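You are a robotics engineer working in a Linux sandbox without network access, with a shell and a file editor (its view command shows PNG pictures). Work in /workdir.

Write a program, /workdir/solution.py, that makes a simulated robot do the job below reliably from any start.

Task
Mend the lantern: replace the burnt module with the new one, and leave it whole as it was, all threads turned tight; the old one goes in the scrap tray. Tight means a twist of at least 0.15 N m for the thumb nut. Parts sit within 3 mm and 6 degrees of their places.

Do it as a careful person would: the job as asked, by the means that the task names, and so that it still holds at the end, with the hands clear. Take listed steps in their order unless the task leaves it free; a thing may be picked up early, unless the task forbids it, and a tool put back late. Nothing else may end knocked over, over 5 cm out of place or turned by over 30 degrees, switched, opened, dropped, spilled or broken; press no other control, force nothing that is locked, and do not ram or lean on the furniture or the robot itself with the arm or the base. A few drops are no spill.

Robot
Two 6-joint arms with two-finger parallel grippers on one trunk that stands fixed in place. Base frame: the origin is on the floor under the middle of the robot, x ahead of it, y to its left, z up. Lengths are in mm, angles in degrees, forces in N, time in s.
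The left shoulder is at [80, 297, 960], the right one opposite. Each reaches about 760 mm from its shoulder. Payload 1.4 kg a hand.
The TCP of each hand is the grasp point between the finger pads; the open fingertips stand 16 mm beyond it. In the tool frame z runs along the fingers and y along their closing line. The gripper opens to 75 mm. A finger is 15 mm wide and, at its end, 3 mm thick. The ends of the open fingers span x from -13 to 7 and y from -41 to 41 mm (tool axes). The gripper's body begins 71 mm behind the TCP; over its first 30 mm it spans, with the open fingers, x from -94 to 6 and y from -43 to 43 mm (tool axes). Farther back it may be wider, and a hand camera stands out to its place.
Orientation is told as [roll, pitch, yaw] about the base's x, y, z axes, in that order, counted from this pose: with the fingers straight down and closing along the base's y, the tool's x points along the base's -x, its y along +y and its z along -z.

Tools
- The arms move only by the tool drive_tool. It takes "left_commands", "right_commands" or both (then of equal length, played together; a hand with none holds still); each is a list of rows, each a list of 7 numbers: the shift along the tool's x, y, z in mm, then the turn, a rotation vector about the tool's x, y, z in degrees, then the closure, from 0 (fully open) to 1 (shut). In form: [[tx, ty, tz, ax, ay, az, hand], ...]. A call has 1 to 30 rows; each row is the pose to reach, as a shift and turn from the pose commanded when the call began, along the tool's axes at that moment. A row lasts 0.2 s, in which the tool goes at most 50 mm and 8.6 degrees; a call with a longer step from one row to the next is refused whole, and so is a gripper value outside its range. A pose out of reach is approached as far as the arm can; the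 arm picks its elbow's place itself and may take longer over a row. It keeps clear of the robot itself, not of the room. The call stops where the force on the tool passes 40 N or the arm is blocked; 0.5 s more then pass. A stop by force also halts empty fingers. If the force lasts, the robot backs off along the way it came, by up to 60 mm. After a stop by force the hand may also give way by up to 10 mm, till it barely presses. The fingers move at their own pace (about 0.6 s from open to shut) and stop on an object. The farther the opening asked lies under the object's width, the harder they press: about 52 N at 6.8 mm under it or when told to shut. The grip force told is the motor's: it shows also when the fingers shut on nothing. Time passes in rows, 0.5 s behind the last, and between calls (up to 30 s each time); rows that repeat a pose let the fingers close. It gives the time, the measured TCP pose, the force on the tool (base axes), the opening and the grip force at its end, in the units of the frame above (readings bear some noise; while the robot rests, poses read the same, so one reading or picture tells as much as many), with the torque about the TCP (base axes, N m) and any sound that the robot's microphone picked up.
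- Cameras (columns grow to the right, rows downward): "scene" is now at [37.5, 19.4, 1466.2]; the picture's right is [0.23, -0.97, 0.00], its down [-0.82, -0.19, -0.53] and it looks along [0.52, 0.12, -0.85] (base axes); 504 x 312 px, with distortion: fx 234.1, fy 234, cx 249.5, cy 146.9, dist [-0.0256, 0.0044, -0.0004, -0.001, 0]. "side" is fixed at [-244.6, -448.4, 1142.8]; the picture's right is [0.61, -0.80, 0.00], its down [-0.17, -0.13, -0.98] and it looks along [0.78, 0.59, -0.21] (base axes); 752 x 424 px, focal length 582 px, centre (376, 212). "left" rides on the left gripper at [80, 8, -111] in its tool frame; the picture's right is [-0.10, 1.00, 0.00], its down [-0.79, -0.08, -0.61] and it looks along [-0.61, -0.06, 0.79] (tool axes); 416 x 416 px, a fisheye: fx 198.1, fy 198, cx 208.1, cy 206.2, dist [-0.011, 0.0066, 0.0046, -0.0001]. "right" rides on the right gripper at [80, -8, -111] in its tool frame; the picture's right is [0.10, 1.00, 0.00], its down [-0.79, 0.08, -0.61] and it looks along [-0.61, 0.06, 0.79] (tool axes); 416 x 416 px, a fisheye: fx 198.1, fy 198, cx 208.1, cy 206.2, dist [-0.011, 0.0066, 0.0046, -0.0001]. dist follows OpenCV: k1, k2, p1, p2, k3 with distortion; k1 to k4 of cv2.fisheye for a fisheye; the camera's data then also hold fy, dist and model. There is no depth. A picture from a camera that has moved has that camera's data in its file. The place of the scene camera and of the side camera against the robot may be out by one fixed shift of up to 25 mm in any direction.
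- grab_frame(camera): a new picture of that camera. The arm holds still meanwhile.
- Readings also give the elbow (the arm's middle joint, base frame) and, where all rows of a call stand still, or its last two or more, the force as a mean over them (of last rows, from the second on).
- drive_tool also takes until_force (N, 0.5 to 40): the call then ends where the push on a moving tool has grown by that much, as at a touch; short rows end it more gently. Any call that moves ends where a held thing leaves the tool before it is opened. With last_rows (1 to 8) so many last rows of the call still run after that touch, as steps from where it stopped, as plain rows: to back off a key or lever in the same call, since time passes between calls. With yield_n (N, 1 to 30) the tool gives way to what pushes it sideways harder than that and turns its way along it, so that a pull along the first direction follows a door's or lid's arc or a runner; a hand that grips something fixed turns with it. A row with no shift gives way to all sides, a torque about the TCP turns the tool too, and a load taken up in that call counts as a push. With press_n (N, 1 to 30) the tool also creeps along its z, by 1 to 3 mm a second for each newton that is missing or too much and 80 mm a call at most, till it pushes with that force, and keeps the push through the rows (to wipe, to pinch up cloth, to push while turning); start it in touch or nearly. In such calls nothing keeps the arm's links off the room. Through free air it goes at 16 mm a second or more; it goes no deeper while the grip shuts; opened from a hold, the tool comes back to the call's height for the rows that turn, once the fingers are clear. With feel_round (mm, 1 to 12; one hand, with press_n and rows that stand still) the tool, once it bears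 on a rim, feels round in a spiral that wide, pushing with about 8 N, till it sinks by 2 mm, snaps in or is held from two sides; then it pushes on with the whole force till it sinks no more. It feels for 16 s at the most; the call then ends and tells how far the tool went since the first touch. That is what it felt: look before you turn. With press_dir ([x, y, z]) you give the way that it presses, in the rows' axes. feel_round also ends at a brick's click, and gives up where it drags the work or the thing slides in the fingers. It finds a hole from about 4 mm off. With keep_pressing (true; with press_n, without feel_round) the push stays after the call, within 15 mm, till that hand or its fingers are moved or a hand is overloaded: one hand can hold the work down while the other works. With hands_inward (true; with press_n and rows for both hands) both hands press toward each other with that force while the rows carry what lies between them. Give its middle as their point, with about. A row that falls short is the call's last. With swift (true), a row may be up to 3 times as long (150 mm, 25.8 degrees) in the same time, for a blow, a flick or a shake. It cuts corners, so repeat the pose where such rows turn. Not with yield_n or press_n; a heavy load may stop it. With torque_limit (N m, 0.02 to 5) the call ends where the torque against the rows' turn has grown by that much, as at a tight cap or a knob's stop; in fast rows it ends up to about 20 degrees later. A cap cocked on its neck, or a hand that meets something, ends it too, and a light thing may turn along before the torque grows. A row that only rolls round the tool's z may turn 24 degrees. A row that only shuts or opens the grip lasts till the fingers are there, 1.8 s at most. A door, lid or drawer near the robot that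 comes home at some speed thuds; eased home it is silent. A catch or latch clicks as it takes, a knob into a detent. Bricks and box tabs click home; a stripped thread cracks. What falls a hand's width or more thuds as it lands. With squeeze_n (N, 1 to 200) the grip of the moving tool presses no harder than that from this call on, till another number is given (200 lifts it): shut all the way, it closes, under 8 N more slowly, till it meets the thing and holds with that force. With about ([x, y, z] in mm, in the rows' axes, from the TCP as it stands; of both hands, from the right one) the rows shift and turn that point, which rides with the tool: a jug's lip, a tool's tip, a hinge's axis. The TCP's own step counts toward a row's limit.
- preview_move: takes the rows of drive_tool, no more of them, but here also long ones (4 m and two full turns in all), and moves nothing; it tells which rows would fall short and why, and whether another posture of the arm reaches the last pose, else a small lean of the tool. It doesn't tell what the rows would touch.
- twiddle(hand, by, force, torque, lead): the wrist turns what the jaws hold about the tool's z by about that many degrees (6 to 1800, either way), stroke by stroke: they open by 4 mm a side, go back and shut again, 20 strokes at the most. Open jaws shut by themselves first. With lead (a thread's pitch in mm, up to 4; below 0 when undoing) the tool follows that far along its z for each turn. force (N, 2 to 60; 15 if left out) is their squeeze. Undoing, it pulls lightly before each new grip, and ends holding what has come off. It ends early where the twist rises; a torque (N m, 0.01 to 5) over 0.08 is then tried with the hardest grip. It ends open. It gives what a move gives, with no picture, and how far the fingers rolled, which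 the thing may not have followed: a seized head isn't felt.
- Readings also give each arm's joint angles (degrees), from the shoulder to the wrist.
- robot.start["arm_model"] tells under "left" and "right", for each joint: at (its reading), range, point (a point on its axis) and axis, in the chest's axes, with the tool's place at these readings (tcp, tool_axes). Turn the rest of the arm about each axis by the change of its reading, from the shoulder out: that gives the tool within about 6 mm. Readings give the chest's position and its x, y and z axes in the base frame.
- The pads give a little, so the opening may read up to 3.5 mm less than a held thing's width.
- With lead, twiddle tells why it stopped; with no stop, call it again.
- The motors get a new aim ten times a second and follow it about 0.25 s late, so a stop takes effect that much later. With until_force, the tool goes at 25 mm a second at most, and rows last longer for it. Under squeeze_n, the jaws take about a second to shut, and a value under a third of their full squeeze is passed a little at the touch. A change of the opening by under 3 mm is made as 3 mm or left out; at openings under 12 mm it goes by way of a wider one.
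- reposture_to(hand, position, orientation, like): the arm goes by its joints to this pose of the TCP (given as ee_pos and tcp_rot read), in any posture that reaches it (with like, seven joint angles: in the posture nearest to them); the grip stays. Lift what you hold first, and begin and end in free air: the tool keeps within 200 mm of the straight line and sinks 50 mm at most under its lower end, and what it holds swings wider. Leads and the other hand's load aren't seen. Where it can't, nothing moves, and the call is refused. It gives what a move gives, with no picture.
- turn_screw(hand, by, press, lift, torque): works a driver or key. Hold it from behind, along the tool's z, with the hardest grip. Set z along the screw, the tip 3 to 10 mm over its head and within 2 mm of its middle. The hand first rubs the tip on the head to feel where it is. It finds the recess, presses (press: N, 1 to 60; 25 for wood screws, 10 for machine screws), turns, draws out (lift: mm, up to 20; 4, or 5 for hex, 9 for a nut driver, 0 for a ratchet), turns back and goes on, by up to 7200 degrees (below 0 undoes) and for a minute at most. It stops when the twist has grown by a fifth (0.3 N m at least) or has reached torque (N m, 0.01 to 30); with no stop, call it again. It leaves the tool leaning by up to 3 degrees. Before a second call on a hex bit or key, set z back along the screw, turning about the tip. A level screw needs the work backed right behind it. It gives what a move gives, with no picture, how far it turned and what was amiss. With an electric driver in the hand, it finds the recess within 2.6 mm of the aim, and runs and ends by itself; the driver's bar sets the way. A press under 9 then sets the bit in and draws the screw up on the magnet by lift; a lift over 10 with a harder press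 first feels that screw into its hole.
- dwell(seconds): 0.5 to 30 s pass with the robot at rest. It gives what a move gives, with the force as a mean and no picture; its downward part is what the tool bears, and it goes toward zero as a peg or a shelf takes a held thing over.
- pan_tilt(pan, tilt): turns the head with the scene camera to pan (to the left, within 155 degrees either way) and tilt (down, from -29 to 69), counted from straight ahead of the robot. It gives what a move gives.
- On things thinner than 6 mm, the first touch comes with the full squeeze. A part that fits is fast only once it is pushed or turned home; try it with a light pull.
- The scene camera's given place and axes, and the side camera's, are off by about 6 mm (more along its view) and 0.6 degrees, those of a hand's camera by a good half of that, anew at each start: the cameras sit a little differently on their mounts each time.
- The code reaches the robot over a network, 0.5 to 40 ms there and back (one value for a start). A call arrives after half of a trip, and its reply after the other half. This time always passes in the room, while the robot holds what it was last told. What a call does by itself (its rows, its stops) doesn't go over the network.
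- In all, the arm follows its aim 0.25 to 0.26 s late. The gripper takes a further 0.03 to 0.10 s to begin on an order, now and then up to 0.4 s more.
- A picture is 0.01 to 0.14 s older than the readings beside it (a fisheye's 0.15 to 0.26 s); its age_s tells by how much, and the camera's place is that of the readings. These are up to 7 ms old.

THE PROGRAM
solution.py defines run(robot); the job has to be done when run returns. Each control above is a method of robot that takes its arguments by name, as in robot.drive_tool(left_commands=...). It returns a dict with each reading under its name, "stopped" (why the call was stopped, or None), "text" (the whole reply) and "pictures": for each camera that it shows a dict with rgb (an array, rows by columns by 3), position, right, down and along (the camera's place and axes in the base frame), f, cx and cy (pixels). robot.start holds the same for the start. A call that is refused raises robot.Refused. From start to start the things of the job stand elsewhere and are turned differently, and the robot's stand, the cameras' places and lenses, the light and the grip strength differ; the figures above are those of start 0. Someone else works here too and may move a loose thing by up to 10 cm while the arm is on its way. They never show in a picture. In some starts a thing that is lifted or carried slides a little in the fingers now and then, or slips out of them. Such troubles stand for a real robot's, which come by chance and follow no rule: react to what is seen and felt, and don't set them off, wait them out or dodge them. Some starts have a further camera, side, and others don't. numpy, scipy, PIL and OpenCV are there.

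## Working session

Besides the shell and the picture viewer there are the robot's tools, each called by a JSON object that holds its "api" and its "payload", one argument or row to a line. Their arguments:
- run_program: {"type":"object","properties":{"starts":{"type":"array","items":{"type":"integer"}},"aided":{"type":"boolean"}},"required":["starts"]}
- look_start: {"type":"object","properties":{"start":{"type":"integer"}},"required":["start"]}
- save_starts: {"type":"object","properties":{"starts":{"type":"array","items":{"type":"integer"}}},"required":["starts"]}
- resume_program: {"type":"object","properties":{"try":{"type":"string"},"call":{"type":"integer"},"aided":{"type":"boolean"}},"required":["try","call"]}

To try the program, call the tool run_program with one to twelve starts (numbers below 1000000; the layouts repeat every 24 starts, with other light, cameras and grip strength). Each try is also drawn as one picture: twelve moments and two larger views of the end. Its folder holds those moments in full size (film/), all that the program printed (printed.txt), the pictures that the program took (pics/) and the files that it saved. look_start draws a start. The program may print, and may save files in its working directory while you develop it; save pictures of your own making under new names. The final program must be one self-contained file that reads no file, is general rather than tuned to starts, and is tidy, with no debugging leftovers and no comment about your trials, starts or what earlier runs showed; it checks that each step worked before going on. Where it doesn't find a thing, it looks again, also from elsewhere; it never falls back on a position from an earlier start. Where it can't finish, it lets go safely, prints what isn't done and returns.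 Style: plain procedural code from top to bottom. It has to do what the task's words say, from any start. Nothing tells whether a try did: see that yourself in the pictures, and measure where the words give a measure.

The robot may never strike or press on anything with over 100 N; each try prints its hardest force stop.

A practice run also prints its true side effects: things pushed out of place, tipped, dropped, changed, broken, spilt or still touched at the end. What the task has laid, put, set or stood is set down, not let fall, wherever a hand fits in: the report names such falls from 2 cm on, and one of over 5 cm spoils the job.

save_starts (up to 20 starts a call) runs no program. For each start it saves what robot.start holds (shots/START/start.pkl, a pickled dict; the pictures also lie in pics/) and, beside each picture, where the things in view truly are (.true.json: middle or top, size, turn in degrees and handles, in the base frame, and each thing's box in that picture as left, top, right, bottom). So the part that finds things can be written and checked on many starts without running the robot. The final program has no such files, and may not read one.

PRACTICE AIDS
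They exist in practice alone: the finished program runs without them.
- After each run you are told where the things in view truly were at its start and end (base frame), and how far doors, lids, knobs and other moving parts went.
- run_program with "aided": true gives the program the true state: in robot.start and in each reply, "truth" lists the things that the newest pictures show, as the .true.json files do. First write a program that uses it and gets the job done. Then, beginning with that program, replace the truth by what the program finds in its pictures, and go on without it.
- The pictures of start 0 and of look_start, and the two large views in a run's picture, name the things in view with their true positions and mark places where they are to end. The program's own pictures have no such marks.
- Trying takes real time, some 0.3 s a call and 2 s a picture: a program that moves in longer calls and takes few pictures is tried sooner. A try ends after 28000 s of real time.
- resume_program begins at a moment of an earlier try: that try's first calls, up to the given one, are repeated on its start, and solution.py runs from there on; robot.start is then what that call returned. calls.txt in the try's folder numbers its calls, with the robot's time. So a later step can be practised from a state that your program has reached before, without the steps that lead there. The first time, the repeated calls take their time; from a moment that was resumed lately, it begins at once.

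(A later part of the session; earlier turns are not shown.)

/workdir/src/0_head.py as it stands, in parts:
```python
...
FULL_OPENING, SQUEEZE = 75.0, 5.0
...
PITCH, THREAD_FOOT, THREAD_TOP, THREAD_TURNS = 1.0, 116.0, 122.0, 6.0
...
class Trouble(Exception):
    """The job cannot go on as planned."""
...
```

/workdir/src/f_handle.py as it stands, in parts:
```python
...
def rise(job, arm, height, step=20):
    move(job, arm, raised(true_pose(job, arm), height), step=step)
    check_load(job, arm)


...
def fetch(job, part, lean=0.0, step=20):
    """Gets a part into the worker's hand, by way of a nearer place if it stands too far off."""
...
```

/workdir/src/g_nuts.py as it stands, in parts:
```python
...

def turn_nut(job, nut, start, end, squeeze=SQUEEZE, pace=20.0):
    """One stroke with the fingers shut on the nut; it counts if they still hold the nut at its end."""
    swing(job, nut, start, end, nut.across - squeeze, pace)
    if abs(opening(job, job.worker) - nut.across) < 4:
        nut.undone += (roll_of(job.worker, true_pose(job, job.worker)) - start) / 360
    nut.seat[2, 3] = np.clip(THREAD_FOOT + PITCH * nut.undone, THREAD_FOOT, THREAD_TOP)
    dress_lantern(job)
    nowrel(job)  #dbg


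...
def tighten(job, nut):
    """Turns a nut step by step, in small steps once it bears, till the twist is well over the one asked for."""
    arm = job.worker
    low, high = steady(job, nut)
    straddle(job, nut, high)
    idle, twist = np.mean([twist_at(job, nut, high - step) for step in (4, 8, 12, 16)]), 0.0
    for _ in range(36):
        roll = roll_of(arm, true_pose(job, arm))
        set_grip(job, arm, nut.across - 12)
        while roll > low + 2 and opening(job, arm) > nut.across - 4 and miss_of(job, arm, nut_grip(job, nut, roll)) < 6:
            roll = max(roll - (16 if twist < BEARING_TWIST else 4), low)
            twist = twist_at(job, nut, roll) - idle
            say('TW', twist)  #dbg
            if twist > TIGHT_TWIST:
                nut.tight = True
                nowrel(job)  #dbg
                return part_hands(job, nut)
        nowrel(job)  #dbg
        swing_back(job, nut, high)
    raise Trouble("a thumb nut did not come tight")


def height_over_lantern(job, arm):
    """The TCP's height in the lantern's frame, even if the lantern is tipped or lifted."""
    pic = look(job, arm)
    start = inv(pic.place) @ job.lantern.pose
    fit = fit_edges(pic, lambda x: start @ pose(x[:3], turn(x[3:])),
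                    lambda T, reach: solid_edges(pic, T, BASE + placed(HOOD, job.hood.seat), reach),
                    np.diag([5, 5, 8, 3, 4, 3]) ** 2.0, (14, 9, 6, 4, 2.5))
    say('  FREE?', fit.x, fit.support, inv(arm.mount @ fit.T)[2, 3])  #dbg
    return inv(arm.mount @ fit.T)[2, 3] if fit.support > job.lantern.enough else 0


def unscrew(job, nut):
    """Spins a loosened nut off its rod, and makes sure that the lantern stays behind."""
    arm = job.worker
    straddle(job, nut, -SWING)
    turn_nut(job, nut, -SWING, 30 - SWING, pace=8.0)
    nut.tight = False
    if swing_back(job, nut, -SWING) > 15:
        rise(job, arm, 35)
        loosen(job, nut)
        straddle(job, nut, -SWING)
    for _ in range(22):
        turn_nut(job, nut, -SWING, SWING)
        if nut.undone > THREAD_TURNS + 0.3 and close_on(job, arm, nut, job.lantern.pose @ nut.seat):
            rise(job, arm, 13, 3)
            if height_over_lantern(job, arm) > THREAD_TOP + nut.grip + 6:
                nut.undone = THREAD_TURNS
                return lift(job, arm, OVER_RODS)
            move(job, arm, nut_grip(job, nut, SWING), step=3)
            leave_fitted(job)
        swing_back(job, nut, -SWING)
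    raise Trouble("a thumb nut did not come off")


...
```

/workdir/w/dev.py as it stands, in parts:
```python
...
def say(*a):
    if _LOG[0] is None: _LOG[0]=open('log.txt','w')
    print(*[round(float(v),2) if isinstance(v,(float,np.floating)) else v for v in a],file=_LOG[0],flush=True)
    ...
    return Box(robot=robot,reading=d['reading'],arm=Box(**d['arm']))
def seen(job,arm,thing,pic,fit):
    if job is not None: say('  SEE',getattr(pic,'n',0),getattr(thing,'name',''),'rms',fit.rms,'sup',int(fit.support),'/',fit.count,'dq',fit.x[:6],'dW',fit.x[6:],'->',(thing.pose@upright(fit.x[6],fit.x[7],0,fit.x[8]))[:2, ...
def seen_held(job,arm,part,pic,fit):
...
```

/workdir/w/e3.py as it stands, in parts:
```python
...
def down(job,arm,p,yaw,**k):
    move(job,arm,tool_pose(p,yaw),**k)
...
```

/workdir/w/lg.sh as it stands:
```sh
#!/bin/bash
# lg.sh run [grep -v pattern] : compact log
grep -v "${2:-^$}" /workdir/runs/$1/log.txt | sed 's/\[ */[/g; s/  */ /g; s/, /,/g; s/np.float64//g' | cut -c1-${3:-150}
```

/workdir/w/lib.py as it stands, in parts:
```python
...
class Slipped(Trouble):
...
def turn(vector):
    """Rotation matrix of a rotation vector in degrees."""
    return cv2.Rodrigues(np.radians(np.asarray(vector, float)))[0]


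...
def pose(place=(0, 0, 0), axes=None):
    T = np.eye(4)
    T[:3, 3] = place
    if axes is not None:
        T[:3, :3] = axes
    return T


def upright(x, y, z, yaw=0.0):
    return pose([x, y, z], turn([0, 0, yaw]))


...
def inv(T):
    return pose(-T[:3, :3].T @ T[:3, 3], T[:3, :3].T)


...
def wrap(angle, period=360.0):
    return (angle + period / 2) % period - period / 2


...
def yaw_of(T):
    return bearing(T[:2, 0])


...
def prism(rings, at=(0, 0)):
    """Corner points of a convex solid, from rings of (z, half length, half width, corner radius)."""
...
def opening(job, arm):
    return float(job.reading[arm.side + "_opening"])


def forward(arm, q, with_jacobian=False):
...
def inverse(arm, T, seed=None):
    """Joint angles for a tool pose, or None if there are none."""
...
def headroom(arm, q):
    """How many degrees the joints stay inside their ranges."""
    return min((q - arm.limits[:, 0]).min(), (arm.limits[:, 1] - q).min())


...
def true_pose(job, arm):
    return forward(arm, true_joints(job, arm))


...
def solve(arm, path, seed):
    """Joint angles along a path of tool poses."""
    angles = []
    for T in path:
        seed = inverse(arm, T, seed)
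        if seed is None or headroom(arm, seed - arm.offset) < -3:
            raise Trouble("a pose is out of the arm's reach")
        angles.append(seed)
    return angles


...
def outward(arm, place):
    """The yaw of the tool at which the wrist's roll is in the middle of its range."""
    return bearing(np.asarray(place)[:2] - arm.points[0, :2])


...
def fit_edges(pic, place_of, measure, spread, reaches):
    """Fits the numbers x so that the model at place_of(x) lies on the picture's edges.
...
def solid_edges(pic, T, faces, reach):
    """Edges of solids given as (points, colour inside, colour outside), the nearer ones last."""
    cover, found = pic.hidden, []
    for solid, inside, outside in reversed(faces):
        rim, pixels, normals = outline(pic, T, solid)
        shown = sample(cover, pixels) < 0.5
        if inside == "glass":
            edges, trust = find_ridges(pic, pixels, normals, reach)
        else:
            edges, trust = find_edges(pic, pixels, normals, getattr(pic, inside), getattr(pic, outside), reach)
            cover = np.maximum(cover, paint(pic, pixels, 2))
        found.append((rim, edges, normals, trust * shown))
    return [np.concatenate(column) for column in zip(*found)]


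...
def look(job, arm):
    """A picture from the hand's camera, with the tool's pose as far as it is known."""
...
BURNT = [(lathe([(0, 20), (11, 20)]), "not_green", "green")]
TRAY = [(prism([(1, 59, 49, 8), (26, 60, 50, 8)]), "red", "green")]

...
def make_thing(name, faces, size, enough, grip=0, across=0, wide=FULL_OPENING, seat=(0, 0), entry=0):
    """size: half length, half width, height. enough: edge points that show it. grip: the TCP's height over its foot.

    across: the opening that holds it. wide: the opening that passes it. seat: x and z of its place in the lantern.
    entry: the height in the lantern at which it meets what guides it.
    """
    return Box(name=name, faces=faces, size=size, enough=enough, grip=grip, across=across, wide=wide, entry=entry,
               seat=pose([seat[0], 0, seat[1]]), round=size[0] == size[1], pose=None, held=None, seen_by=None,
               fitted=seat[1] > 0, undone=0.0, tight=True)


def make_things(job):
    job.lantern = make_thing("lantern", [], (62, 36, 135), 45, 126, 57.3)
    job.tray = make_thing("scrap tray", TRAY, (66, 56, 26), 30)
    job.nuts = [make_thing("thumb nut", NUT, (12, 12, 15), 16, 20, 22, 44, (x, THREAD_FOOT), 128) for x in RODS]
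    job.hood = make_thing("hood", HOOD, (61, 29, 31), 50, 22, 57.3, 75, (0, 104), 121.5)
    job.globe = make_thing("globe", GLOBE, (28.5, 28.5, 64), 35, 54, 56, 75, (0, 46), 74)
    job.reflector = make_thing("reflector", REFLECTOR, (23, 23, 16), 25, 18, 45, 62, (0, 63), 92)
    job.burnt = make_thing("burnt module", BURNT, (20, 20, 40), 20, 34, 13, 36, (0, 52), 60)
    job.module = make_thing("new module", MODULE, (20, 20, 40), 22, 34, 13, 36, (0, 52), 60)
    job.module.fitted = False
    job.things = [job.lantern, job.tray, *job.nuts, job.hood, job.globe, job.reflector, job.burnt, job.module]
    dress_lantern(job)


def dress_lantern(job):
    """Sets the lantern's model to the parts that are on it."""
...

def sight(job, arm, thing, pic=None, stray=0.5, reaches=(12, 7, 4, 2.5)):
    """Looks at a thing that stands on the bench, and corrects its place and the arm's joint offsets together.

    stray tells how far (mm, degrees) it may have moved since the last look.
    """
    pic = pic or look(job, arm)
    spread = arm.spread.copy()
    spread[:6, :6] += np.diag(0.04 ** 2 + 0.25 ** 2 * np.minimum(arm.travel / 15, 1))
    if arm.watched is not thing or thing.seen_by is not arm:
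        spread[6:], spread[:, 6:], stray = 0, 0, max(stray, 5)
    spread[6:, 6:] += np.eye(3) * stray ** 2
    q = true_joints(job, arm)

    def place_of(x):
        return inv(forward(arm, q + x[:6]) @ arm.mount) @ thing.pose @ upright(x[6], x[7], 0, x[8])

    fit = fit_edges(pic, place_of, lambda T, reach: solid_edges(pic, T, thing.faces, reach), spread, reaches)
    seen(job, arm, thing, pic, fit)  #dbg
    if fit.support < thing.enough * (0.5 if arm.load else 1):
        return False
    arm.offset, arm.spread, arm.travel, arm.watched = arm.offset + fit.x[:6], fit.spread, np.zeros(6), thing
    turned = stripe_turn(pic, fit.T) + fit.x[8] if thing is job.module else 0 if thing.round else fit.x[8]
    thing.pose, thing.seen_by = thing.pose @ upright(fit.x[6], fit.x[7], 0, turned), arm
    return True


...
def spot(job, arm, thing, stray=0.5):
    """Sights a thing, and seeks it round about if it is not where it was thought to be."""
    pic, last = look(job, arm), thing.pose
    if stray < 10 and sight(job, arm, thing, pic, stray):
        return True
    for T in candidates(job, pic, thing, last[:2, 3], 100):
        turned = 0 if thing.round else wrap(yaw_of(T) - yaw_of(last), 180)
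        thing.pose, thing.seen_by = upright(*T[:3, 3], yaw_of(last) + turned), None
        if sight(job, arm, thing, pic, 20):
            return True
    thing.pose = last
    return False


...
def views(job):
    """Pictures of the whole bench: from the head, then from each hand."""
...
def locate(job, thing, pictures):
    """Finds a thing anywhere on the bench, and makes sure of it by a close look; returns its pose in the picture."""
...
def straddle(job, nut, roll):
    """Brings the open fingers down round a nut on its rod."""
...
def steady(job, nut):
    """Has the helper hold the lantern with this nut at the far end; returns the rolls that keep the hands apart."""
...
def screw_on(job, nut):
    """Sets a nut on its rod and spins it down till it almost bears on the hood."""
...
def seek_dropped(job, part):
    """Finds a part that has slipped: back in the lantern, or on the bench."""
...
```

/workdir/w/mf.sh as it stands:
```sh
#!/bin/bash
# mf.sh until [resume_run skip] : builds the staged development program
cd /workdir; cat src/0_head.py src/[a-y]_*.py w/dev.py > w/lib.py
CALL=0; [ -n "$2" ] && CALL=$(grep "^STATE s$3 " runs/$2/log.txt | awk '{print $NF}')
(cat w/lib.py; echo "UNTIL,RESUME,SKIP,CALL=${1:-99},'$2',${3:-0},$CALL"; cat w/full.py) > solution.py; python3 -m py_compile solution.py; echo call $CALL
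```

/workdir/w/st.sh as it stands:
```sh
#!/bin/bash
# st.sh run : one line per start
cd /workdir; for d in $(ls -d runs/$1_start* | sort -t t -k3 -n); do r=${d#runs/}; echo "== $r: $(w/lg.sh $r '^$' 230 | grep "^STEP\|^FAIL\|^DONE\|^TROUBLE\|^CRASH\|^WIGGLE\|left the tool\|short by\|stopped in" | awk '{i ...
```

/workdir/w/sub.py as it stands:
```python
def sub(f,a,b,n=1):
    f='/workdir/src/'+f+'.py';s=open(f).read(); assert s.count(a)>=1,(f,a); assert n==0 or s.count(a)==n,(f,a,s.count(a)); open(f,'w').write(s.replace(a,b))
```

```bash
cd /workdir/w; cat > ed.py <<'E'
from sub import sub
# tray: both quarter turns, edges against green
sub('d_see','''TRAY = [(prism([(1, 59, 49, 8), (26, 60, 50, 8)]), "red", "green")]''','''TRAY = [(prism([(1, 59, 49, 8), (26, 60, 50, 8)]), "not_green", "green")]''')
sub('d_see','''               fitted=seat[1] > 0, undone=0.0, tight=True)''','''               fitted=seat[1] > 0, colour=None, lost=False, undone=0.0, misses=0, tight=True)''')
sub('d_see','''    job.tray = make_thing("scrap tray", TRAY, (66, 56, 26), 30)''','''    job.tray = make_thing("scrap tray", TRAY, (66, 56, 26), 55)''')
sub('d_see','''    job.module.fitted = False
''','''    job.module.fitted, job.tray.colour = False, "red"
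''')
sub('d_see','''getattr(pic, inside)
        if len(rim):''','''getattr(pic, thing.colour or inside)
        if len(rim):''')
sub('d_see','''def sight(job, arm, thing, pic=None, stray=0.5, reaches=(12, 7, 4, 2.5)):
    """Looks at a thing that stands on the bench, and corrects its place and the arm's joint offsets together.

    stray tells how far (mm, degrees) it may have moved since the last look.
    """''','''def sight(job, arm, thing, pic=None, stray=0.5, guesses=()):
    """Looks at a thing that stands on the bench, and corrects its place and the arm's joint offsets together.

    stray tells how far (mm, degrees) it may be from where it was, or from the best of some guesses at its pose.
    """''')
sub('d_see','''    if arm.watched is not thing or thing.seen_by is not arm:''','''    if guesses or arm.watched is not thing or thing.seen_by is not arm:''')
sub('d_see','''    def place_of(x):
        return inv(forward(arm, q + x[:6]) @ arm.mount) @ thing.pose @ upright(x[6], x[7], 0, x[8])

    fit = fit_edges(pic, place_of, lambda T, reach: solid_edges(pic, T, thing.faces, reach), spread, reaches)
    seen(job, arm, thing, pic, fit)  #dbg
''','''    def fit_from(start):
        return fit_edges(pic, lambda x: inv(forward(arm, q + x[:6]) @ arm.mount) @ start @ upright(x[6], x[7], 0, x[8]),
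                         lambda T, reach: solid_edges(pic, T, thing.faces, reach), spread, (12, 7, 4, 2.5))

    start, fit = max(((start, fit_from(start)) for start in guesses or [thing.pose]), key=lambda pair: pair[1].support)
    seen(job, arm, thing, pic, fit, start)  #dbg
''')
sub('d_see','''thing.pose @ upright(fit.x[6], fit.x[7], 0, turned), arm''','''start @ upright(fit.x[6], fit.x[7], 0, turned), arm''')
sub('d_see','''        turned = 0 if thing.round else wrap(yaw_of(T) - yaw_of(last), 180)
        thing.pose, thing.seen_by = upright(*T[:3, 3], yaw_of(last) + turned), None
        if sight(job, arm, thing, pic, 20):
            return True
    thing.pose = last
    return False''','''        turns = [0] if thing.round else [wrap(yaw_of(T) + quarter - yaw_of(last), 180) for quarter in (0, 90)]
        if sight(job, arm, thing, pic, 20, [upright(*T[:3, 3], yaw_of(last) + turned) for turned in turns]):
            return True
    return False''')
# reach-tolerant paths
sub('b_arm','''    """Joint angles along a path of tool poses."""
    angles = []
    for T in path:
        seed = inverse(arm, T, seed)
        if seed is None or headroom(arm, seed - arm.offset) < -3:
            raise Trouble("a pose is out of the arm's reach")
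        angles.append(seed)
    return angles
''','''    """Joint angles along a path of tool poses; a pose that lies too far out is drawn in toward the shoulder."""
    angles = []
    for T in path:
        inward = -turn([0, 0, outward(arm, T[:3, 3])])[:, 0]
        tries = (inverse(arm, pose(short * inward) @ T, seed) for short in range(0, 130, 6))
        seed = next((q for q in tries if q is not None and headroom(arm, q - arm.offset) > -3), None)
        if seed is None:
            raise Trouble("a pose is out of the arm's reach")
        if np.linalg.norm((forward(arm, seed) - T)[:3, 3]) > 1: say('DRAWN IN', (forward(arm, seed) - T)[:3, 3], T[:3, 3])  #dbg
        angles.append(seed)
    return angles
''')
# nuts
s=open('/workdir/src/g_nuts.py').read()
a=s.index('def height_over_lantern');b=s.index('def unscrew')
s=s[:a]+'''def pulls_free(job, arm):
    """Draws the held nut up a little: a free one lets the hand rise, while the lantern's weight holds the soft arm down."""
    height = true_pose(job, arm)[2, 3]
    rise(job, arm, 15, 3)
    say('  FREE?', true_pose(job, arm)[2, 3] - height)  #dbg
    return true_pose(job, arm)[2, 3] - height > 10


'''+s[b:]
open('/workdir/src/g_nuts.py','w').write(s)
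sub('g_nuts','''            rise(job, arm, 13, 3)
            if height_over_lantern(job, arm) > THREAD_TOP + nut.grip + 6:''','''            if pulls_free(job, arm):''')
sub('g_nuts','''def turn_nut(job, nut, start, end, squeeze=SQUEEZE, pace=20.0):''','''def feels_nut(job, nut):
    """Whether the shut fingers hold the nut. If they miss it time after time, it is no longer on its rod."""
    nut.misses = 0 if abs(opening(job, job.worker) - nut.across) < 4 else nut.misses + 1
    if nut.misses > 2:
        nut.pose, nut.fitted, nut.lost, nut.undone, nut.misses = job.lantern.pose, False, True, THREAD_TURNS, 0
        dress_lantern(job)
        raise Trouble("a thumb nut is not on its rod")
    return not nut.misses


def turn_nut(job, nut, start, end, squeeze=SQUEEZE, pace=20.0):''')
sub('g_nuts','''    if abs(opening(job, job.worker) - nut.across) < 4:
        nut.undone''','''    if feels_nut(job, nut):
        nut.undone''')
sub('g_nuts','''while roll > low + 2 and opening(job, arm) > nut.across - 4 and''','''while feels_nut(job, nut) and roll > low + 2 and''')
s=open('/workdir/w/dev.py').read()
s=s.replace("def seen(job,arm,thing,pic,fit):","def seen(job,arm,thing,pic,fit,start):").replace("(thing.pose@upright(fit.x[6],fit.x[7],0,fit.x[8]))[:2,3].round(1),round(yaw_of(thing.pose)+fit.x[8],1)","(start@upright(fit.x[6],fit.x[7],0,fit.x[8]))[:2,3].round(1),round(yaw_of(start)+fit.x[8],1)")
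open('/workdir/w/dev.py','w').write(s)
E
python3 ed.py; grep -n "Slipped" ../src/*.py
```

```text
../src/0_head.py:51:class Slipped(Trouble):
../src/e_plan.py:73:        raise Slipped(f"the {arm.load.name} slipped out of the fingers")
../src/f_handle.py:81:        raise Slipped(f"the {arm.load.name} is not seen between the fingers")
```

```bash
cd /workdir/w; cat > ed.py <<'E'
from sub import sub
sub('0_head','''

class Slipped(Trouble):
    """The load has left the fingers."""
''','')
sub('e_plan','raise Slipped(','raise Trouble(')
sub('f_handle','raise Slipped(','raise Trouble(')
sub('g_nuts','''        nut.pose, nut.fitted, nut.lost, nut.undone, nut.misses = job.lantern.pose, False, True, THREAD_TURNS, 0''','''        nut.pose, nut.fitted, nut.lost, nut.misses = job.lantern.pose, False, True, 0''')
sub('g_nuts','''                nut.undone = THREAD_TURNS
''','')
sub('g_nuts','''        fetch(job, nut)
''','''        nut.undone, nut.seat[2, 3] = THREAD_TURNS, THREAD_TOP
        fetch(job, nut)
''')
sub('g_nuts','''    arm = job.worker
    low, high = steady(job, nut)
    straddle(job, nut, high)''','''    arm = job.worker
    if not nut.fitted:
        screw_on(job, nut)
    low, high = steady(job, nut)
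    straddle(job, nut, high)''')
sub('h_main','''        locate(job, part, views(job))


def free_hands(job):
    """Sets down what the hands still hold and lifts them clear; returns the things that have slipped."""
    dropped = []
''','''        locate(job, part, views(job))
    part.lost = False


def free_hands(job):
    """Sets down what the hands still hold, notes what they have lost, and lifts them clear."""
''')
sub('h_main','''            dropped.append(part)''','''            part.lost = True''')
sub('h_main','''    return dropped
''','')
sub('h_main','''                for part in free_hands(job):
                    seek_dropped(job, part)''','''                free_hands(job)
                for part in [thing for thing in job.things if thing.lost]:
                    seek_dropped(job, part)''')
E
python3 ed.py; cd ..; sed -i 's/|\^WIGGLE\\|/|^WIGGLE\\|^DRAWN\\|/; s/else if(\$1=="WIGGLE") printf "w";/else if($1=="WIGGLE") printf "w"; else if($1=="DRAWN") printf "d";/' w/st.sh; cat w/st.sh | tail -1 | cut -c1-400; w/mf.sh 99; sync
```

```text
cd /workdir; for d in $(ls -d runs/$1_start* | sort -t t -k3 -n); do r=${d#runs/}; echo "== $r: $(w/lg.sh $r '^$' 230 | grep "^STEP\|^FAIL\|^DONE\|^TROUBLE\|^CRASH\|^WIGGLE\|^DRAWN\|left the tool\|short by\|stopped in" | awk '{if($1=="STEP"){if(t!="")printf "%d ",$NF-t; t=$NF; printf "%s:",$2} else if($1=="WIGGLE") printf "w"; else if($1=="DRAWN") printf "d"; else if($1=="."){n=$2;sub(/.*o [0-9.]*
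call 0
```

{"api": "run_program", "payload": {
  "starts": [38,39,40,41,42,43,44,45,46,47,57,61],
  "aided": true
}}

```text
start 38: the program ran to its end; ended at 1013 s after 631 calls; force stops 0; side effects: none; picture: runs/046_start38/film.png
truly, at the start (base frame, mm): lantern base middle [453.0, 45.0, 804.0], turned -110.0 degrees; new module middle [546.0, 268.0, 760.0], turned 89.0 degrees; cone reflector middle [453.0, 45.0, 811.0], turned -110.0 degrees; lantern globe middle [453.0, 45.0, 818.0], turned -110.0 degrees; lantern hood middle [453.0, 45.0, 860.0], turned -110.0 degrees; thumb nut middle [469.0, 89.0, 863.0], turned -110.0 degrees; thumb nut middle [437.0, 1.0, 863.0], turned -110.0 degrees; burnt module middle [453.0, 45.0, 812.0], turned -110.0 degrees; scrap tray top [615.0, -170.0, 744.0], turned -90.0 degrees; scrap tray middle [615.0, -170.0, 753.0], turned -90.0 degrees
truly, at the end (base frame, mm): lantern base middle [450.0, 45.0, 804.0], turned -111.0 degrees; new module middle [450.0, 45.0, 812.0], turned 69.0 degrees; cone reflector middle [450.0, 45.0, 811.0], turned -108.0 degrees; lantern globe middle [450.0, 45.0, 818.0], turned -108.0 degrees; lantern hood middle [450.0, 45.0, 860.0], turned -111.0 degrees; thumb nut middle [467.0, 89.0, 863.0], turned -98.0 degrees; thumb nut middle [433.0, 1.0, 863.0], turned -102.0 degrees; burnt module middle [622.0, -170.0, 764.0], turned -70.0 degrees; scrap tray top [615.0, -170.0, 744.0], turned -90.0 degrees; round lens middle [435.0, 520.0, 745.0], turned -90.0 degrees; wide reflector middle [525.0, 510.0, 751.0], turned -90.0 degrees
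The lantern is mended.

start 39: the program ran to its end; ended at 984 s after 622 calls; force stops 0; side effects: none; picture: runs/046_start39/film.png
truly, at the start (base frame, mm): lantern base middle [406.0, 71.0, 804.0], turned -99.0 degrees; new module middle [486.0, 385.0, 760.0], turned -112.0 degrees; cone reflector middle [406.0, 71.0, 811.0], turned -99.0 degrees; lantern globe middle [406.0, 71.0, 818.0], turned -99.0 degrees; lantern hood middle [405.0, 71.0, 860.0], turned -99.0 degrees; thumb nut middle [413.0, 117.0, 863.0], turned -99.0 degrees; thumb nut middle [398.0, 25.0, 863.0], turned -99.0 degrees; burnt module middle [406.0, 71.0, 812.0], turned -99.0 degrees; scrap tray top [565.0, -20.0, 744.0], turned -90.0 degrees; scrap tray middle [565.0, -20.0, 753.0], turned -90.0 degrees
truly, at the end (base frame, mm): lantern base middle [404.0, 62.0, 804.0], turned -100.0 degrees; new module middle [404.0, 61.0, 812.0], turned -100.0 degrees; cone reflector middle [404.0, 62.0, 811.0], turned -102.0 degrees; lantern globe middle [404.0, 61.0, 818.0], turned -99.0 degrees; lantern hood middle [404.0, 61.0, 860.0], turned -99.0 degrees; thumb nut middle [412.0, 108.0, 863.0], turned -129.0 degrees; thumb nut middle [395.0, 15.0, 863.0], turned -84.0 degrees; burnt module middle [576.0, -25.0, 764.0], turned -34.0 degrees; scrap tray top [565.0, -20.0, 744.0], turned -90.0 degrees; round lens middle [385.0, 670.0, 745.0], turned -90.0 degrees; wide reflector middle [475.0, 660.0, 751.0], turned -90.0 degrees
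The lantern is mended.

start 40: the program ran to its end; ended at 447 s after 230 calls; force stops 0; side effects: none; picture: runs/046_start40/film.png
truly, at the start (base frame, mm): lantern base middle [515.0, 156.0, 804.0], turned -64.0 degrees; new module middle [697.0, 150.0, 760.0], turned -98.0 degrees; cone reflector middle [515.0, 156.0, 811.0], turned -64.0 degrees; lantern globe middle [515.0, 156.0, 818.0], turned -64.0 degrees; lantern hood middle [515.0, 156.0, 860.0], turned -64.0 degrees; thumb nut middle [494.0, 198.0, 863.0], turned -64.0 degrees; thumb nut middle [535.0, 114.0, 863.0], turned -64.0 degrees; burnt module middle [515.0, 156.0, 812.0], turned -64.0 degrees; scrap tray top [599.0, -30.0, 744.0], turned 161.0 degrees; scrap tray middle [599.0, -30.0, 753.0], turned 161.0 degrees
truly, at the end (base frame, mm): lantern base middle [425.0, 160.0, 804.0], turned -112.0 degrees; new module middle [698.0, 151.0, 760.0], turned -97.0 degrees; cone reflector middle [411.0, 495.0, 748.0], turned 101.0 degrees; lantern globe middle [511.0, 260.0, 772.0], turned -6.0 degrees; lantern hood middle [470.0, 375.0, 756.0], turned 156.0 degrees; thumb nut middle [393.0, 26.0, 747.0], turned -50.0 degrees; thumb nut middle [433.0, 298.0, 747.0], turned 10.0 degrees; burnt module middle [605.0, -33.0, 764.0], turned 7.0 degrees; scrap tray top [599.0, -30.0, 744.0], turned 161.0 degrees; round lens middle [485.0, 570.0, 745.0], turned -90.0 degrees; wide reflector middle [575.0, 560.0, 751.0], turned -90.0 degrees
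Trouble: the new module is out of reach.
Trouble: the new module is out of reach.
Trouble: the new module is out of reach.
Trouble: the new module is out of reach.
Given up: the new module is out of reach.
Not done: the new module is not in its place; the reflector is not in its place; the globe is not in its place; the hood is not in its place; the thumb nut is not in its place; the thumb nut is not in its place; the lantern is not back where it stood.

start 41: the program ran to its end; ended at 978 s after 614 calls; force stops 0; side effects: none; picture: runs/046_start41/film.png
truly, at the start (base frame, mm): lantern base middle [449.0, -9.0, 804.0], turned -95.0 degrees; new module middle [411.0, 108.0, 760.0], turned -164.0 degrees; cone reflector middle [449.0, -9.0, 811.0], turned -95.0 degrees; lantern globe middle [449.0, -9.0, 818.0], turned -95.0 degrees; lantern hood middle [449.0, -9.0, 860.0], turned -95.0 degrees; thumb nut middle [453.0, 37.0, 863.0], turned -95.0 degrees; thumb nut middle [445.0, -56.0, 863.0], turned -95.0 degrees; burnt module middle [449.0, -9.0, 812.0], turned -95.0 degrees; scrap tray top [618.0, -51.0, 744.0], turned 149.0 degrees; scrap tray middle [618.0, -51.0, 753.0], turned 149.0 degrees
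truly, at the end (base frame, mm): lantern base middle [441.0, -11.0, 804.0], turned -97.0 degrees; new module middle [441.0, -10.0, 812.0], turned 83.0 degrees; cone reflector middle [440.0, -10.0, 811.0], turned -95.0 degrees; lantern globe middle [441.0, -10.0, 818.0], turned -91.0 degrees; lantern hood middle [441.0, -10.0, 860.0], turned -96.0 degrees; thumb nut middle [446.0, 36.0, 863.0], turned -86.0 degrees; thumb nut middle [436.0, -57.0, 863.0], turned -69.0 degrees; burnt module middle [620.0, -48.0, 764.0], turned -56.0 degrees; scrap tray top [618.0, -51.0, 744.0], turned 149.0 degrees; round lens middle [435.0, 520.0, 745.0], turned -90.0 degrees; wide reflector middle [525.0, 510.0, 751.0], turned -90.0 degrees
Trouble: the hood slipped out of the fingers.
The lantern is mended.

start 42: the program ran to its end; ended at 1025 s after 655 calls; force stops 0; side effects: none; picture: runs/046_start42/film.png
truly, at the start (base frame, mm): lantern base middle [391.0, 258.0, 804.0], turned -58.0 degrees; new module middle [383.0, 56.0, 760.0], turned 104.0 degrees; cone reflector middle [391.0, 258.0, 811.0], turned -58.0 degrees; lantern globe middle [391.0, 258.0, 818.0], turned -58.0 degrees; lantern hood middle [391.0, 258.0, 860.0], turned -58.0 degrees; thumb nut middle [366.0, 298.0, 863.0], turned -58.0 degrees; thumb nut middle [416.0, 218.0, 863.0], turned -58.0 degrees; burnt module middle [391.0, 258.0, 812.0], turned -58.0 degrees; scrap tray top [505.0, 48.0, 744.0], turned -142.0 degrees; round lens middle [285.0, 520.0, 745.0], turned -90.0 degrees; wide reflector middle [375.0, 510.0, 751.0], turned -90.0 degrees; torch bezel middle [465.0, 490.0, 750.0], turned -90.0 degrees; scrap tray middle [505.0, 48.0, 753.0], turned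 -142.0 degrees; torch head middle [445.0, 590.0, 761.0], turned -90.0 degrees
truly, at the end (base frame, mm): lantern base middle [392.0, 252.0, 804.0], turned -57.0 degrees; new module middle [392.0, 252.0, 812.0], turned 123.0 degrees; cone reflector middle [392.0, 252.0, 811.0], turned -57.0 degrees; lantern globe middle [392.0, 252.0, 818.0], turned -55.0 degrees; lantern hood middle [392.0, 252.0, 860.0], turned -57.0 degrees; thumb nut middle [366.0, 291.0, 863.0], turned -55.0 degrees; thumb nut middle [417.0, 213.0, 863.0], turned -52.0 degrees; burnt module middle [506.0, 46.0, 764.0], turned -35.0 degrees; scrap tray top [505.0, 48.0, 744.0], turned -142.0 degrees; round lens middle [285.0, 520.0, 745.0], turned -90.0 degrees; wide reflector middle [375.0, 510.0, 751.0], turned -90.0 degrees; torch head middle [445.0, 590.0, 761.0], turned -90.0 degrees; torch bezel middle [465.0, 490.0, 750.0], turned -90.0 degrees
Trouble: the hood slipped out of the fingers.
The lantern is mended.

start 43: the program ran to its end; ended at 984 s after 637 calls; force stops 0; side effects: none; picture: runs/046_start43/film.png
truly, at the start (base frame, mm): lantern base middle [479.0, 272.0, 804.0], turned -98.0 degrees; new module middle [623.0, 265.0, 760.0], turned 117.0 degrees; cone reflector middle [479.0, 272.0, 811.0], turned -98.0 degrees; lantern globe middle [479.0, 272.0, 818.0], turned -98.0 degrees; lantern hood middle [479.0, 272.0, 860.0], turned -98.0 degrees; thumb nut middle [486.0, 319.0, 863.0], turned -98.0 degrees; thumb nut middle [473.0, 226.0, 863.0], turned -98.0 degrees; burnt module middle [479.0, 272.0, 812.0], turned -98.0 degrees; scrap tray top [519.0, 91.0, 744.0], turned 129.0 degrees; round lens middle [435.0, 620.0, 745.0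], turned -90.0 degrees; scrap tray middle [519.0, 91.0, 753.0], turned 129.0 degrees; wide reflector middle [525.0, 610.0, 751.0], turned -90.0 degrees
truly, at the end (base frame, mm): lantern base middle [482.0, 276.0, 804.0], turned -98.0 degrees; new module middle [482.0, 276.0, 812.0], turned 82.0 degrees; cone reflector middle [481.0, 276.0, 811.0], turned -98.0 degrees; lantern globe middle [482.0, 276.0, 818.0], turned -99.0 degrees; lantern hood middle [482.0, 277.0, 860.0], turned -98.0 degrees; thumb nut middle [489.0, 323.0, 863.0], turned -106.0 degrees; thumb nut middle [476.0, 230.0, 863.0], turned -55.0 degrees; burnt module middle [521.0, 88.0, 764.0], turned 153.0 degrees; scrap tray top [519.0, 91.0, 744.0], turned 129.0 degrees; round lens middle [435.0, 620.0, 745.0], turned -90.0 degrees; wide reflector middle [525.0, 610.0, 751.0], turned -90.0 degrees
The lantern is mended.

start 44: the program ran to its end; ended at 951 s after 591 calls; force stops 0; side effects: none; picture: runs/046_start44/film.png
truly, at the start (base frame, mm): lantern base middle [528.0, 209.0, 804.0], turned -138.0 degrees; new module middle [376.0, -39.0, 760.0], turned 169.0 degrees; cone reflector middle [528.0, 209.0, 811.0], turned -138.0 degrees; lantern globe middle [528.0, 209.0, 818.0], turned -138.0 degrees; lantern hood middle [528.0, 209.0, 860.0], turned -138.0 degrees; thumb nut middle [563.0, 240.0, 863.0], turned -138.0 degrees; thumb nut middle [493.0, 177.0, 863.0], turned -138.0 degrees; burnt module middle [528.0, 209.0, 812.0], turned -138.0 degrees; scrap tray top [539.0, 51.0, 744.0], turned 164.0 degrees; round lens middle [335.0, 520.0, 745.0], turned -90.0 degrees; wide reflector middle [425.0, 510.0, 751.0], turned -90.0 degrees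; scrap tray middle [539.0, 51.0, 753.0], turned 164.0 degrees; torch bezel middle [515.0, 490.0, 750.0], turned -90.0 degrees; torch head middle [495.0, 590.0, 761.0], turned -90.0 degrees
truly, at the end (base frame, mm): lantern base middle [507.0, 221.0, 804.0], turned -179.0 degrees; new module middle [508.0, 221.0, 812.0], turned 1.0 degrees; cone reflector middle [508.0, 221.0, 811.0], turned -179.0 degrees; lantern globe middle [508.0, 221.0, 818.0], turned -179.0 degrees; lantern hood middle [508.0, 221.0, 860.0], turned -179.0 degrees; thumb nut middle [554.0, 222.0, 863.0], turned -171.0 degrees; thumb nut middle [460.0, 220.0, 863.0], turned -143.0 degrees; burnt module middle [515.0, 47.0, 764.0], turned -14.0 degrees; scrap tray top [536.0, 49.0, 744.0], turned 165.0 degrees; round lens middle [335.0, 520.0, 745.0], turned -90.0 degrees; wide reflector middle [425.0, 510.0, 751.0], turned -90.0 degrees; torch head middle [495.0, 590.0, 761.0], turned -90.0 degrees; torch bezel middle [515.0, 490.0, 750.0], turned -90.0 degrees
The lantern is mended.

start 45: the program ran to its end; ended at 991 s after 645 calls; force stops 0; side effects: none; picture: runs/046_start45/film.png
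truly, at the start (base frame, mm): lantern base middle [483.0, -52.0, 804.0], turned -25.0 degrees; new module middle [345.0, 85.0, 760.0], turned 165.0 degrees; cone reflector middle [483.0, -52.0, 811.0], turned -25.0 degrees; lantern globe middle [483.0, -52.0, 818.0], turned -25.0 degrees; lantern hood middle [483.0, -52.0, 860.0], turned -25.0 degrees; thumb nut middle [440.0, -32.0, 863.0], turned -25.0 degrees; thumb nut middle [526.0, -72.0, 863.0], turned -25.0 degrees; burnt module middle [483.0, -52.0, 812.0], turned -25.0 degrees; scrap tray top [515.0, -220.0, 744.0], turned -90.0 degrees; scrap tray middle [515.0, -220.0, 753.0], turned -90.0 degrees; leaflet middle [701.0, -40.0, 873.0], turned -88.0 degrees
truly, at the end (base frame, mm): lantern base middle [376.0, 236.0, 804.0], turned 95.0 degrees; new module middle [376.0, 236.0, 812.0], turned -85.0 degrees; cone reflector middle [377.0, 235.0, 811.0], turned 97.0 degrees; lantern globe middle [376.0, 235.0, 818.0], turned 96.0 degrees; lantern hood middle [376.0, 235.0, 860.0], turned 95.0 degrees; thumb nut middle [381.0, 189.0, 863.0], turned 75.0 degrees; thumb nut middle [372.0, 282.0, 863.0], turned 83.0 degrees; burnt module middle [513.0, -220.0, 764.0], turned -90.0 degrees; scrap tray top [515.0, -220.0, 744.0], turned -90.0 degrees; round lens middle [335.0, 470.0, 745.0], turned -90.0 degrees; wide reflector middle [425.0, 460.0, 751.0], turned -90.0 degrees; torch head middle [495.0, 540.0, 761.0], turned -90.0 degrees; torch bezel middle [515.0, 440.0, 750.0], turned -90.0 degrees; tail cap middle [325.0, 810.0, 755.0], turned -78.0 degrees
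Trouble: the lantern could not be moved.
Trouble: the lantern could not be moved.
Trouble: the lantern could not be moved.
Trouble: the lantern could not be moved.
Given up: the lantern could not be moved.
Not done: the lantern is not back where it stood.

start 46: the program ran to its end; ended at 1244 s after 846 calls; force stops 0; side effects: none; picture: runs/046_start46/film.png
truly, at the start (base frame, mm): lantern base middle [386.0, 221.0, 804.0], turned -123.0 degrees; new module middle [443.0, 415.0, 760.0], turned -163.0 degrees; cone reflector middle [386.0, 221.0, 811.0], turned -123.0 degrees; lantern globe middle [386.0, 221.0, 818.0], turned -123.0 degrees; lantern hood middle [386.0, 221.0, 860.0], turned -123.0 degrees; thumb nut middle [412.0, 260.0, 863.0], turned -123.0 degrees; thumb nut middle [361.0, 181.0, 863.0], turned -123.0 degrees; burnt module middle [386.0, 221.0, 812.0], turned -123.0 degrees; scrap tray top [397.0, 40.0, 744.0], turned 96.0 degrees; scrap tray middle [397.0, 40.0, 753.0], turned 96.0 degrees; round lens middle [285.0, 670.0, 745.0], turned -90.0 degrees
truly, at the end (base frame, mm): lantern base middle [381.0, 223.0, 804.0], turned -124.0 degrees; new module middle [380.0, 223.0, 812.0], turned 56.0 degrees; cone reflector middle [380.0, 223.0, 811.0], turned -121.0 degrees; lantern globe middle [380.0, 223.0, 818.0], turned -121.0 degrees; lantern hood middle [381.0, 223.0, 860.0], turned -124.0 degrees; thumb nut middle [407.0, 262.0, 863.0], turned -133.0 degrees; thumb nut middle [354.0, 184.0, 863.0], turned -122.0 degrees; burnt module middle [408.0, 32.0, 764.0], turned -37.0 degrees; scrap tray top [397.0, 40.0, 744.0], turned 96.0 degrees; round lens middle [285.0, 670.0, 745.0], turned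 -90.0 degrees; wide reflector middle [375.0, 660.0, 751.0], turned -90.0 degrees; torch bezel middle [465.0, 640.0, 750.0], turned -90.0 degrees; torch head middle [445.0, 740.0, 761.0], turned -90.0 degrees
Trouble: the new module did not go in.
Trouble: the hood slipped out of the fingers.
Trouble: the hood did not go in.
The lantern is mended.

start 47: the program ran to its end; ended at 653 s after 389 calls; force stops 0; side effects: none; picture: runs/046_start47/film.png
truly, at the start (base frame, mm): lantern base middle [363.0, -35.0, 804.0], turned -84.0 degrees; new module middle [298.0, -318.0, 760.0], turned -138.0 degrees; cone reflector middle [363.0, -35.0, 811.0], turned -84.0 degrees; lantern globe middle [363.0, -35.0, 818.0], turned -84.0 degrees; lantern hood middle [363.0, -35.0, 860.0], turned -84.0 degrees; thumb nut middle [358.0, 12.0, 863.0], turned -84.0 degrees; thumb nut middle [368.0, -82.0, 863.0], turned -84.0 degrees; burnt module middle [363.0, -35.0, 812.0], turned -84.0 degrees; scrap tray top [404.0, -262.0, 744.0], turned 90.0 degrees; scrap tray middle [404.0, -262.0, 753.0], turned 90.0 degrees
truly, at the end (base frame, mm): lantern base middle [342.0, -64.0, 804.0], turned -55.0 degrees; new module middle [342.0, -64.0, 812.0], turned -56.0 degrees; cone reflector middle [342.0, -64.0, 811.0], turned -53.0 degrees; lantern globe middle [342.0, -64.0, 818.0], turned -52.0 degrees; lantern hood middle [342.0, -64.0, 860.0], turned -56.0 degrees; thumb nut middle [275.0, -163.0, 747.0], turned -62.0 degrees; thumb nut middle [252.0, -149.0, 747.0], turned 104.0 degrees; burnt module middle [404.0, -263.0, 764.0], turned -113.0 degrees; scrap tray top [404.0, -262.0, 744.0], turned 90.0 degrees; scrap tray middle [404.0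, -262.0, 753.0], turned 90.0 degrees
Trouble: the arm was stopped on its way.
Trouble: the thumb nut is not seen between the fingers.
Trouble: the burnt module is not seen between the fingers.
Trouble: the arm was stopped on its way.
Trouble: the arm was stopped on its way.
Trouble: the arm was stopped on its way.
Trouble: the arm was stopped on its way.
Given up: the arm was stopped on its way.
Not done: the thumb nut is not in its place; the thumb nut is not in its place; the lantern is not back where it stood.

start 57: the program ran to its end; ended at 1093 s after 706 calls; force stops 0; side effects: none; picture: runs/046_start57/film.png
truly, at the start (base frame, mm): lantern base middle [432.0, 107.0, 804.0], turned -61.0 degrees; new module middle [457.0, -25.0, 760.0], turned 123.0 degrees; cone reflector middle [432.0, 107.0, 811.0], turned -61.0 degrees; lantern globe middle [432.0, 107.0, 818.0], turned -61.0 degrees; lantern hood middle [432.0, 107.0, 860.0], turned -61.0 degrees; thumb nut middle [409.0, 148.0, 863.0], turned -61.0 degrees; thumb nut middle [455.0, 66.0, 863.0], turned -61.0 degrees; burnt module middle [432.0, 107.0, 812.0], turned -61.0 degrees; scrap tray top [565.0, -70.0, 744.0], turned -90.0 degrees; scrap tray middle [565.0, -70.0, 753.0], turned -90.0 degrees
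truly, at the end (base frame, mm): lantern base middle [433.0, 99.0, 804.0], turned -61.0 degrees; new module middle [433.0, 99.0, 812.0], turned 119.0 degrees; cone reflector middle [433.0, 99.0, 811.0], turned -60.0 degrees; lantern globe middle [433.0, 99.0, 818.0], turned -61.0 degrees; lantern hood middle [433.0, 99.0, 860.0], turned -61.0 degrees; thumb nut middle [410.0, 141.0, 863.0], turned -70.0 degrees; thumb nut middle [456.0, 58.0, 863.0], turned -34.0 degrees; burnt module middle [589.0, -86.0, 764.0], turned -123.0 degrees; scrap tray top [565.0, -70.0, 744.0], turned -90.0 degrees; round lens middle [385.0, 620.0, 745.0], turned -90.0 degrees; wide reflector middle [475.0, 610.0, 751.0], turned -90.0 degrees
The lantern is mended.

start 61: the program ran to its end; ended at 1023 s after 650 calls; force stops 0; side effects: none; picture: runs/046_start61/film.png
truly, at the start (base frame, mm): lantern base middle [497.0, 82.0, 804.0], turned -121.0 degrees; new module middle [353.0, 184.0, 760.0], turned 91.0 degrees; cone reflector middle [497.0, 82.0, 811.0], turned -121.0 degrees; lantern globe middle [497.0, 82.0, 818.0], turned -121.0 degrees; lantern hood middle [497.0, 82.0, 860.0], turned -121.0 degrees; thumb nut middle [521.0, 123.0, 863.0], turned -121.0 degrees; thumb nut middle [473.0, 42.0, 863.0], turned -121.0 degrees; burnt module middle [497.0, 82.0, 812.0], turned -121.0 degrees; scrap tray top [465.0, -70.0, 744.0], turned -90.0 degrees; scrap tray middle [465.0, -70.0, 753.0], turned -90.0 degrees
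truly, at the end (base frame, mm): lantern base middle [487.0, 67.0, 804.0], turned -126.0 degrees; new module middle [486.0, 67.0, 812.0], turned 54.0 degrees; cone reflector middle [486.0, 67.0, 811.0], turned -122.0 degrees; lantern globe middle [487.0, 67.0, 818.0], turned -121.0 degrees; lantern hood middle [487.0, 67.0, 860.0], turned -126.0 degrees; thumb nut middle [514.0, 105.0, 863.0], turned -157.0 degrees; thumb nut middle [459.0, 29.0, 863.0], turned -160.0 degrees; burnt module middle [465.0, -68.0, 764.0], turned -43.0 degrees; scrap tray top [465.0, -70.0, 744.0], turned -90.0 degrees; round lens middle [285.0, 620.0, 745.0], turned -90.0 degrees; wide reflector middle [375.0, 610.0, 751.0], turned -90.0 degrees; torch bezel middle [465.0, 590.0, 750.0], turned -90.0 degrees; torch head middle [445.0, 690.0, 761.0], turned -90.0 degrees
The lantern is mended.
```

```bash
cd /workdir; w/st.sh 046 | sed "s/\[('[a-z_]*',[0-9]*),/[/g; s/TROUBLE Trouble//g" | cut -c1-900
```

```text
== 046_start38: 1:54 2:30 3:111 4:101 5:19 6:23 7:19 8:46 9:52 10:24 11:28 12:w34 13:96 14:99 15:106 16:131 17:<DONE 1012.6 []> 
== 046_start39: 1:50 2:29 3:111 4:101 5:22 6:24 7:21 8:40 9:45 10:25 11:26 12:30 13:105 14:97 15:96 16:127 17:<DONE 984.5 []> 
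== 046_start40: 1:55 2:33 3:112 4:101 5:22 6:23 7:24 8:47 9:ddd<('the new module is out of reach') [('fetch',1161)]> dddddd<('the new module is out of reach') [('fetch',1161)]> <('the new module is out of reach') [('fetch',1161)]> <('the new module is out of reach') [('fetch',1161)]> <FAIL 446.7 ['the new module is not in its place','the reflector is not in its place','the globe is not in its place','the hood is not in its place','the thumb nut is not in its place','the thumb nut is not in its place','the lante> 
== 046_start41: 1:48 2:36 3:112 4:100 5:<148 ['stopped in row 9 (left hand): the held thing left the tool; the comm> <('the hood slipped out of the fingers') [('park',1148),('set_down',1134),('travel',818),('check_load',829)]> 21 6:21 7:19 8:53 9:32 10:25 11:24 12:24 13:99 14:93 15:108 16:126 17:<DONE 977.8 []> 
== 046_start42: 1:33 2:34 3:114 4:104 5:22 6:20 7:19 8:24 9:50 10:26 11:27 12:<298 ['stopped in row 5 (left hand): the held thing left the tool; the comm> <('the hood slipped out of the fingers') [('fetch',1155),('pick_up',1126),('lift',1113),('rise',1065),('check_load',829)]> w55 13:98 14:108 15:121 16:134 17:<DONE 1025.3 []> 
== 046_start43: 1:34 2:29 3:112 4:102 5:20 6:20 7:21 8:24 9:66 10:25 11:27 12:w28 13:95 14:96 15:119 16:129 17:<DONE 984.2 []> 
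== 046_start44: 1:d46 2:38 3:112 4:100 5:23 6:24 7:21 8:25 9:26 10:24 11:31 12:w31 13:95 14:94 15:97 16:127 17:<DONE 950.9 []> 
== 046_start45: 1:44 2:37 3:111 4:99 5:23 6:21 7:20 8:46 9:29 10:30 11:25 12:w30 13:101 14:97 15:131 16:126 17:<('the lantern could not be moved') [('carry_lantern',1181)]> <('the lantern could not be moved') [('carry_lantern',1181)]> <('the lantern could not be moved') [('carry_lantern',1181)]> <('the lantern could not be moved') [('carry_lantern',1181)]> <FAIL 990.6 ['the lantern is not back where it stood']> 
== 046_start46: 1:35 2:28 3:113 4:103 5:20 6:20 7:22 8:24 9:<('the new module did not go in') [('put_in',1268)]> 195 10:32 11:25 12:<418 ['stopped in row 7 (left hand): the held thing left the tool; the comm> <('the hood slipped out of the fingers') [('put_in',1259),('travel',818),('check_load',829)]> <('the hood did not go in') [('put_in',1268)]> w139 13:99 14:106 15:117 16:132 17:<DONE 1243.9 []> 
== 046_start47: 1:38 2:35 3:dddddddd<121 ["right hand out of reach,approached as far as the arm can: row 13 (ro> <('the arm was stopped on its way') [('park',1149),('in_sight',1093),('locate',1000),('inspect',984),('travel',820)]> 189 4:<('the thumb nut is not seen between the fingers') [('unscrew',1501),('lift',1116)]> 110 5:27 6:28 7:24 8:<('the burnt module is not seen between the fingers') [('take_out',1196),('lift',1116)]> 46 9:30 10:30 11:27 12:w40 13:<373 ["right hand out of reach,approached as far as the arm can: row 12 (ro> <('the arm was stopped on its way') [('fetch',1155),('pick_up',1125),('grasp',1102),('travel',820)]> <377 ["right hand out of reach,approached as far as the arm can: row 3 (row> <('the arm was stopped on its way') [('fetch',1155),('pick_up',1125),('grasp',1102),('travel',820)]> <381 ["right hand out of reach,approached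 as far as the arm can: row 2 (row> <('th
== 046_start57: 1:dddddddd48 2:36 3:113 4:104 5:21 6:22 7:20 8:77 9:51 10:29 11:27 12:w31 13:97 14:119 15:132 16:128 17:<DONE 1092.8 []> 
== 046_start61: 1:51 2:36 3:113 4:102 5:19 6:20 7:18 8:21 9:39 10:25 11:w34 12:w30 13:93 14:97 15:138 16:144 17:ddddd<DONE 1023.1 []> 
```

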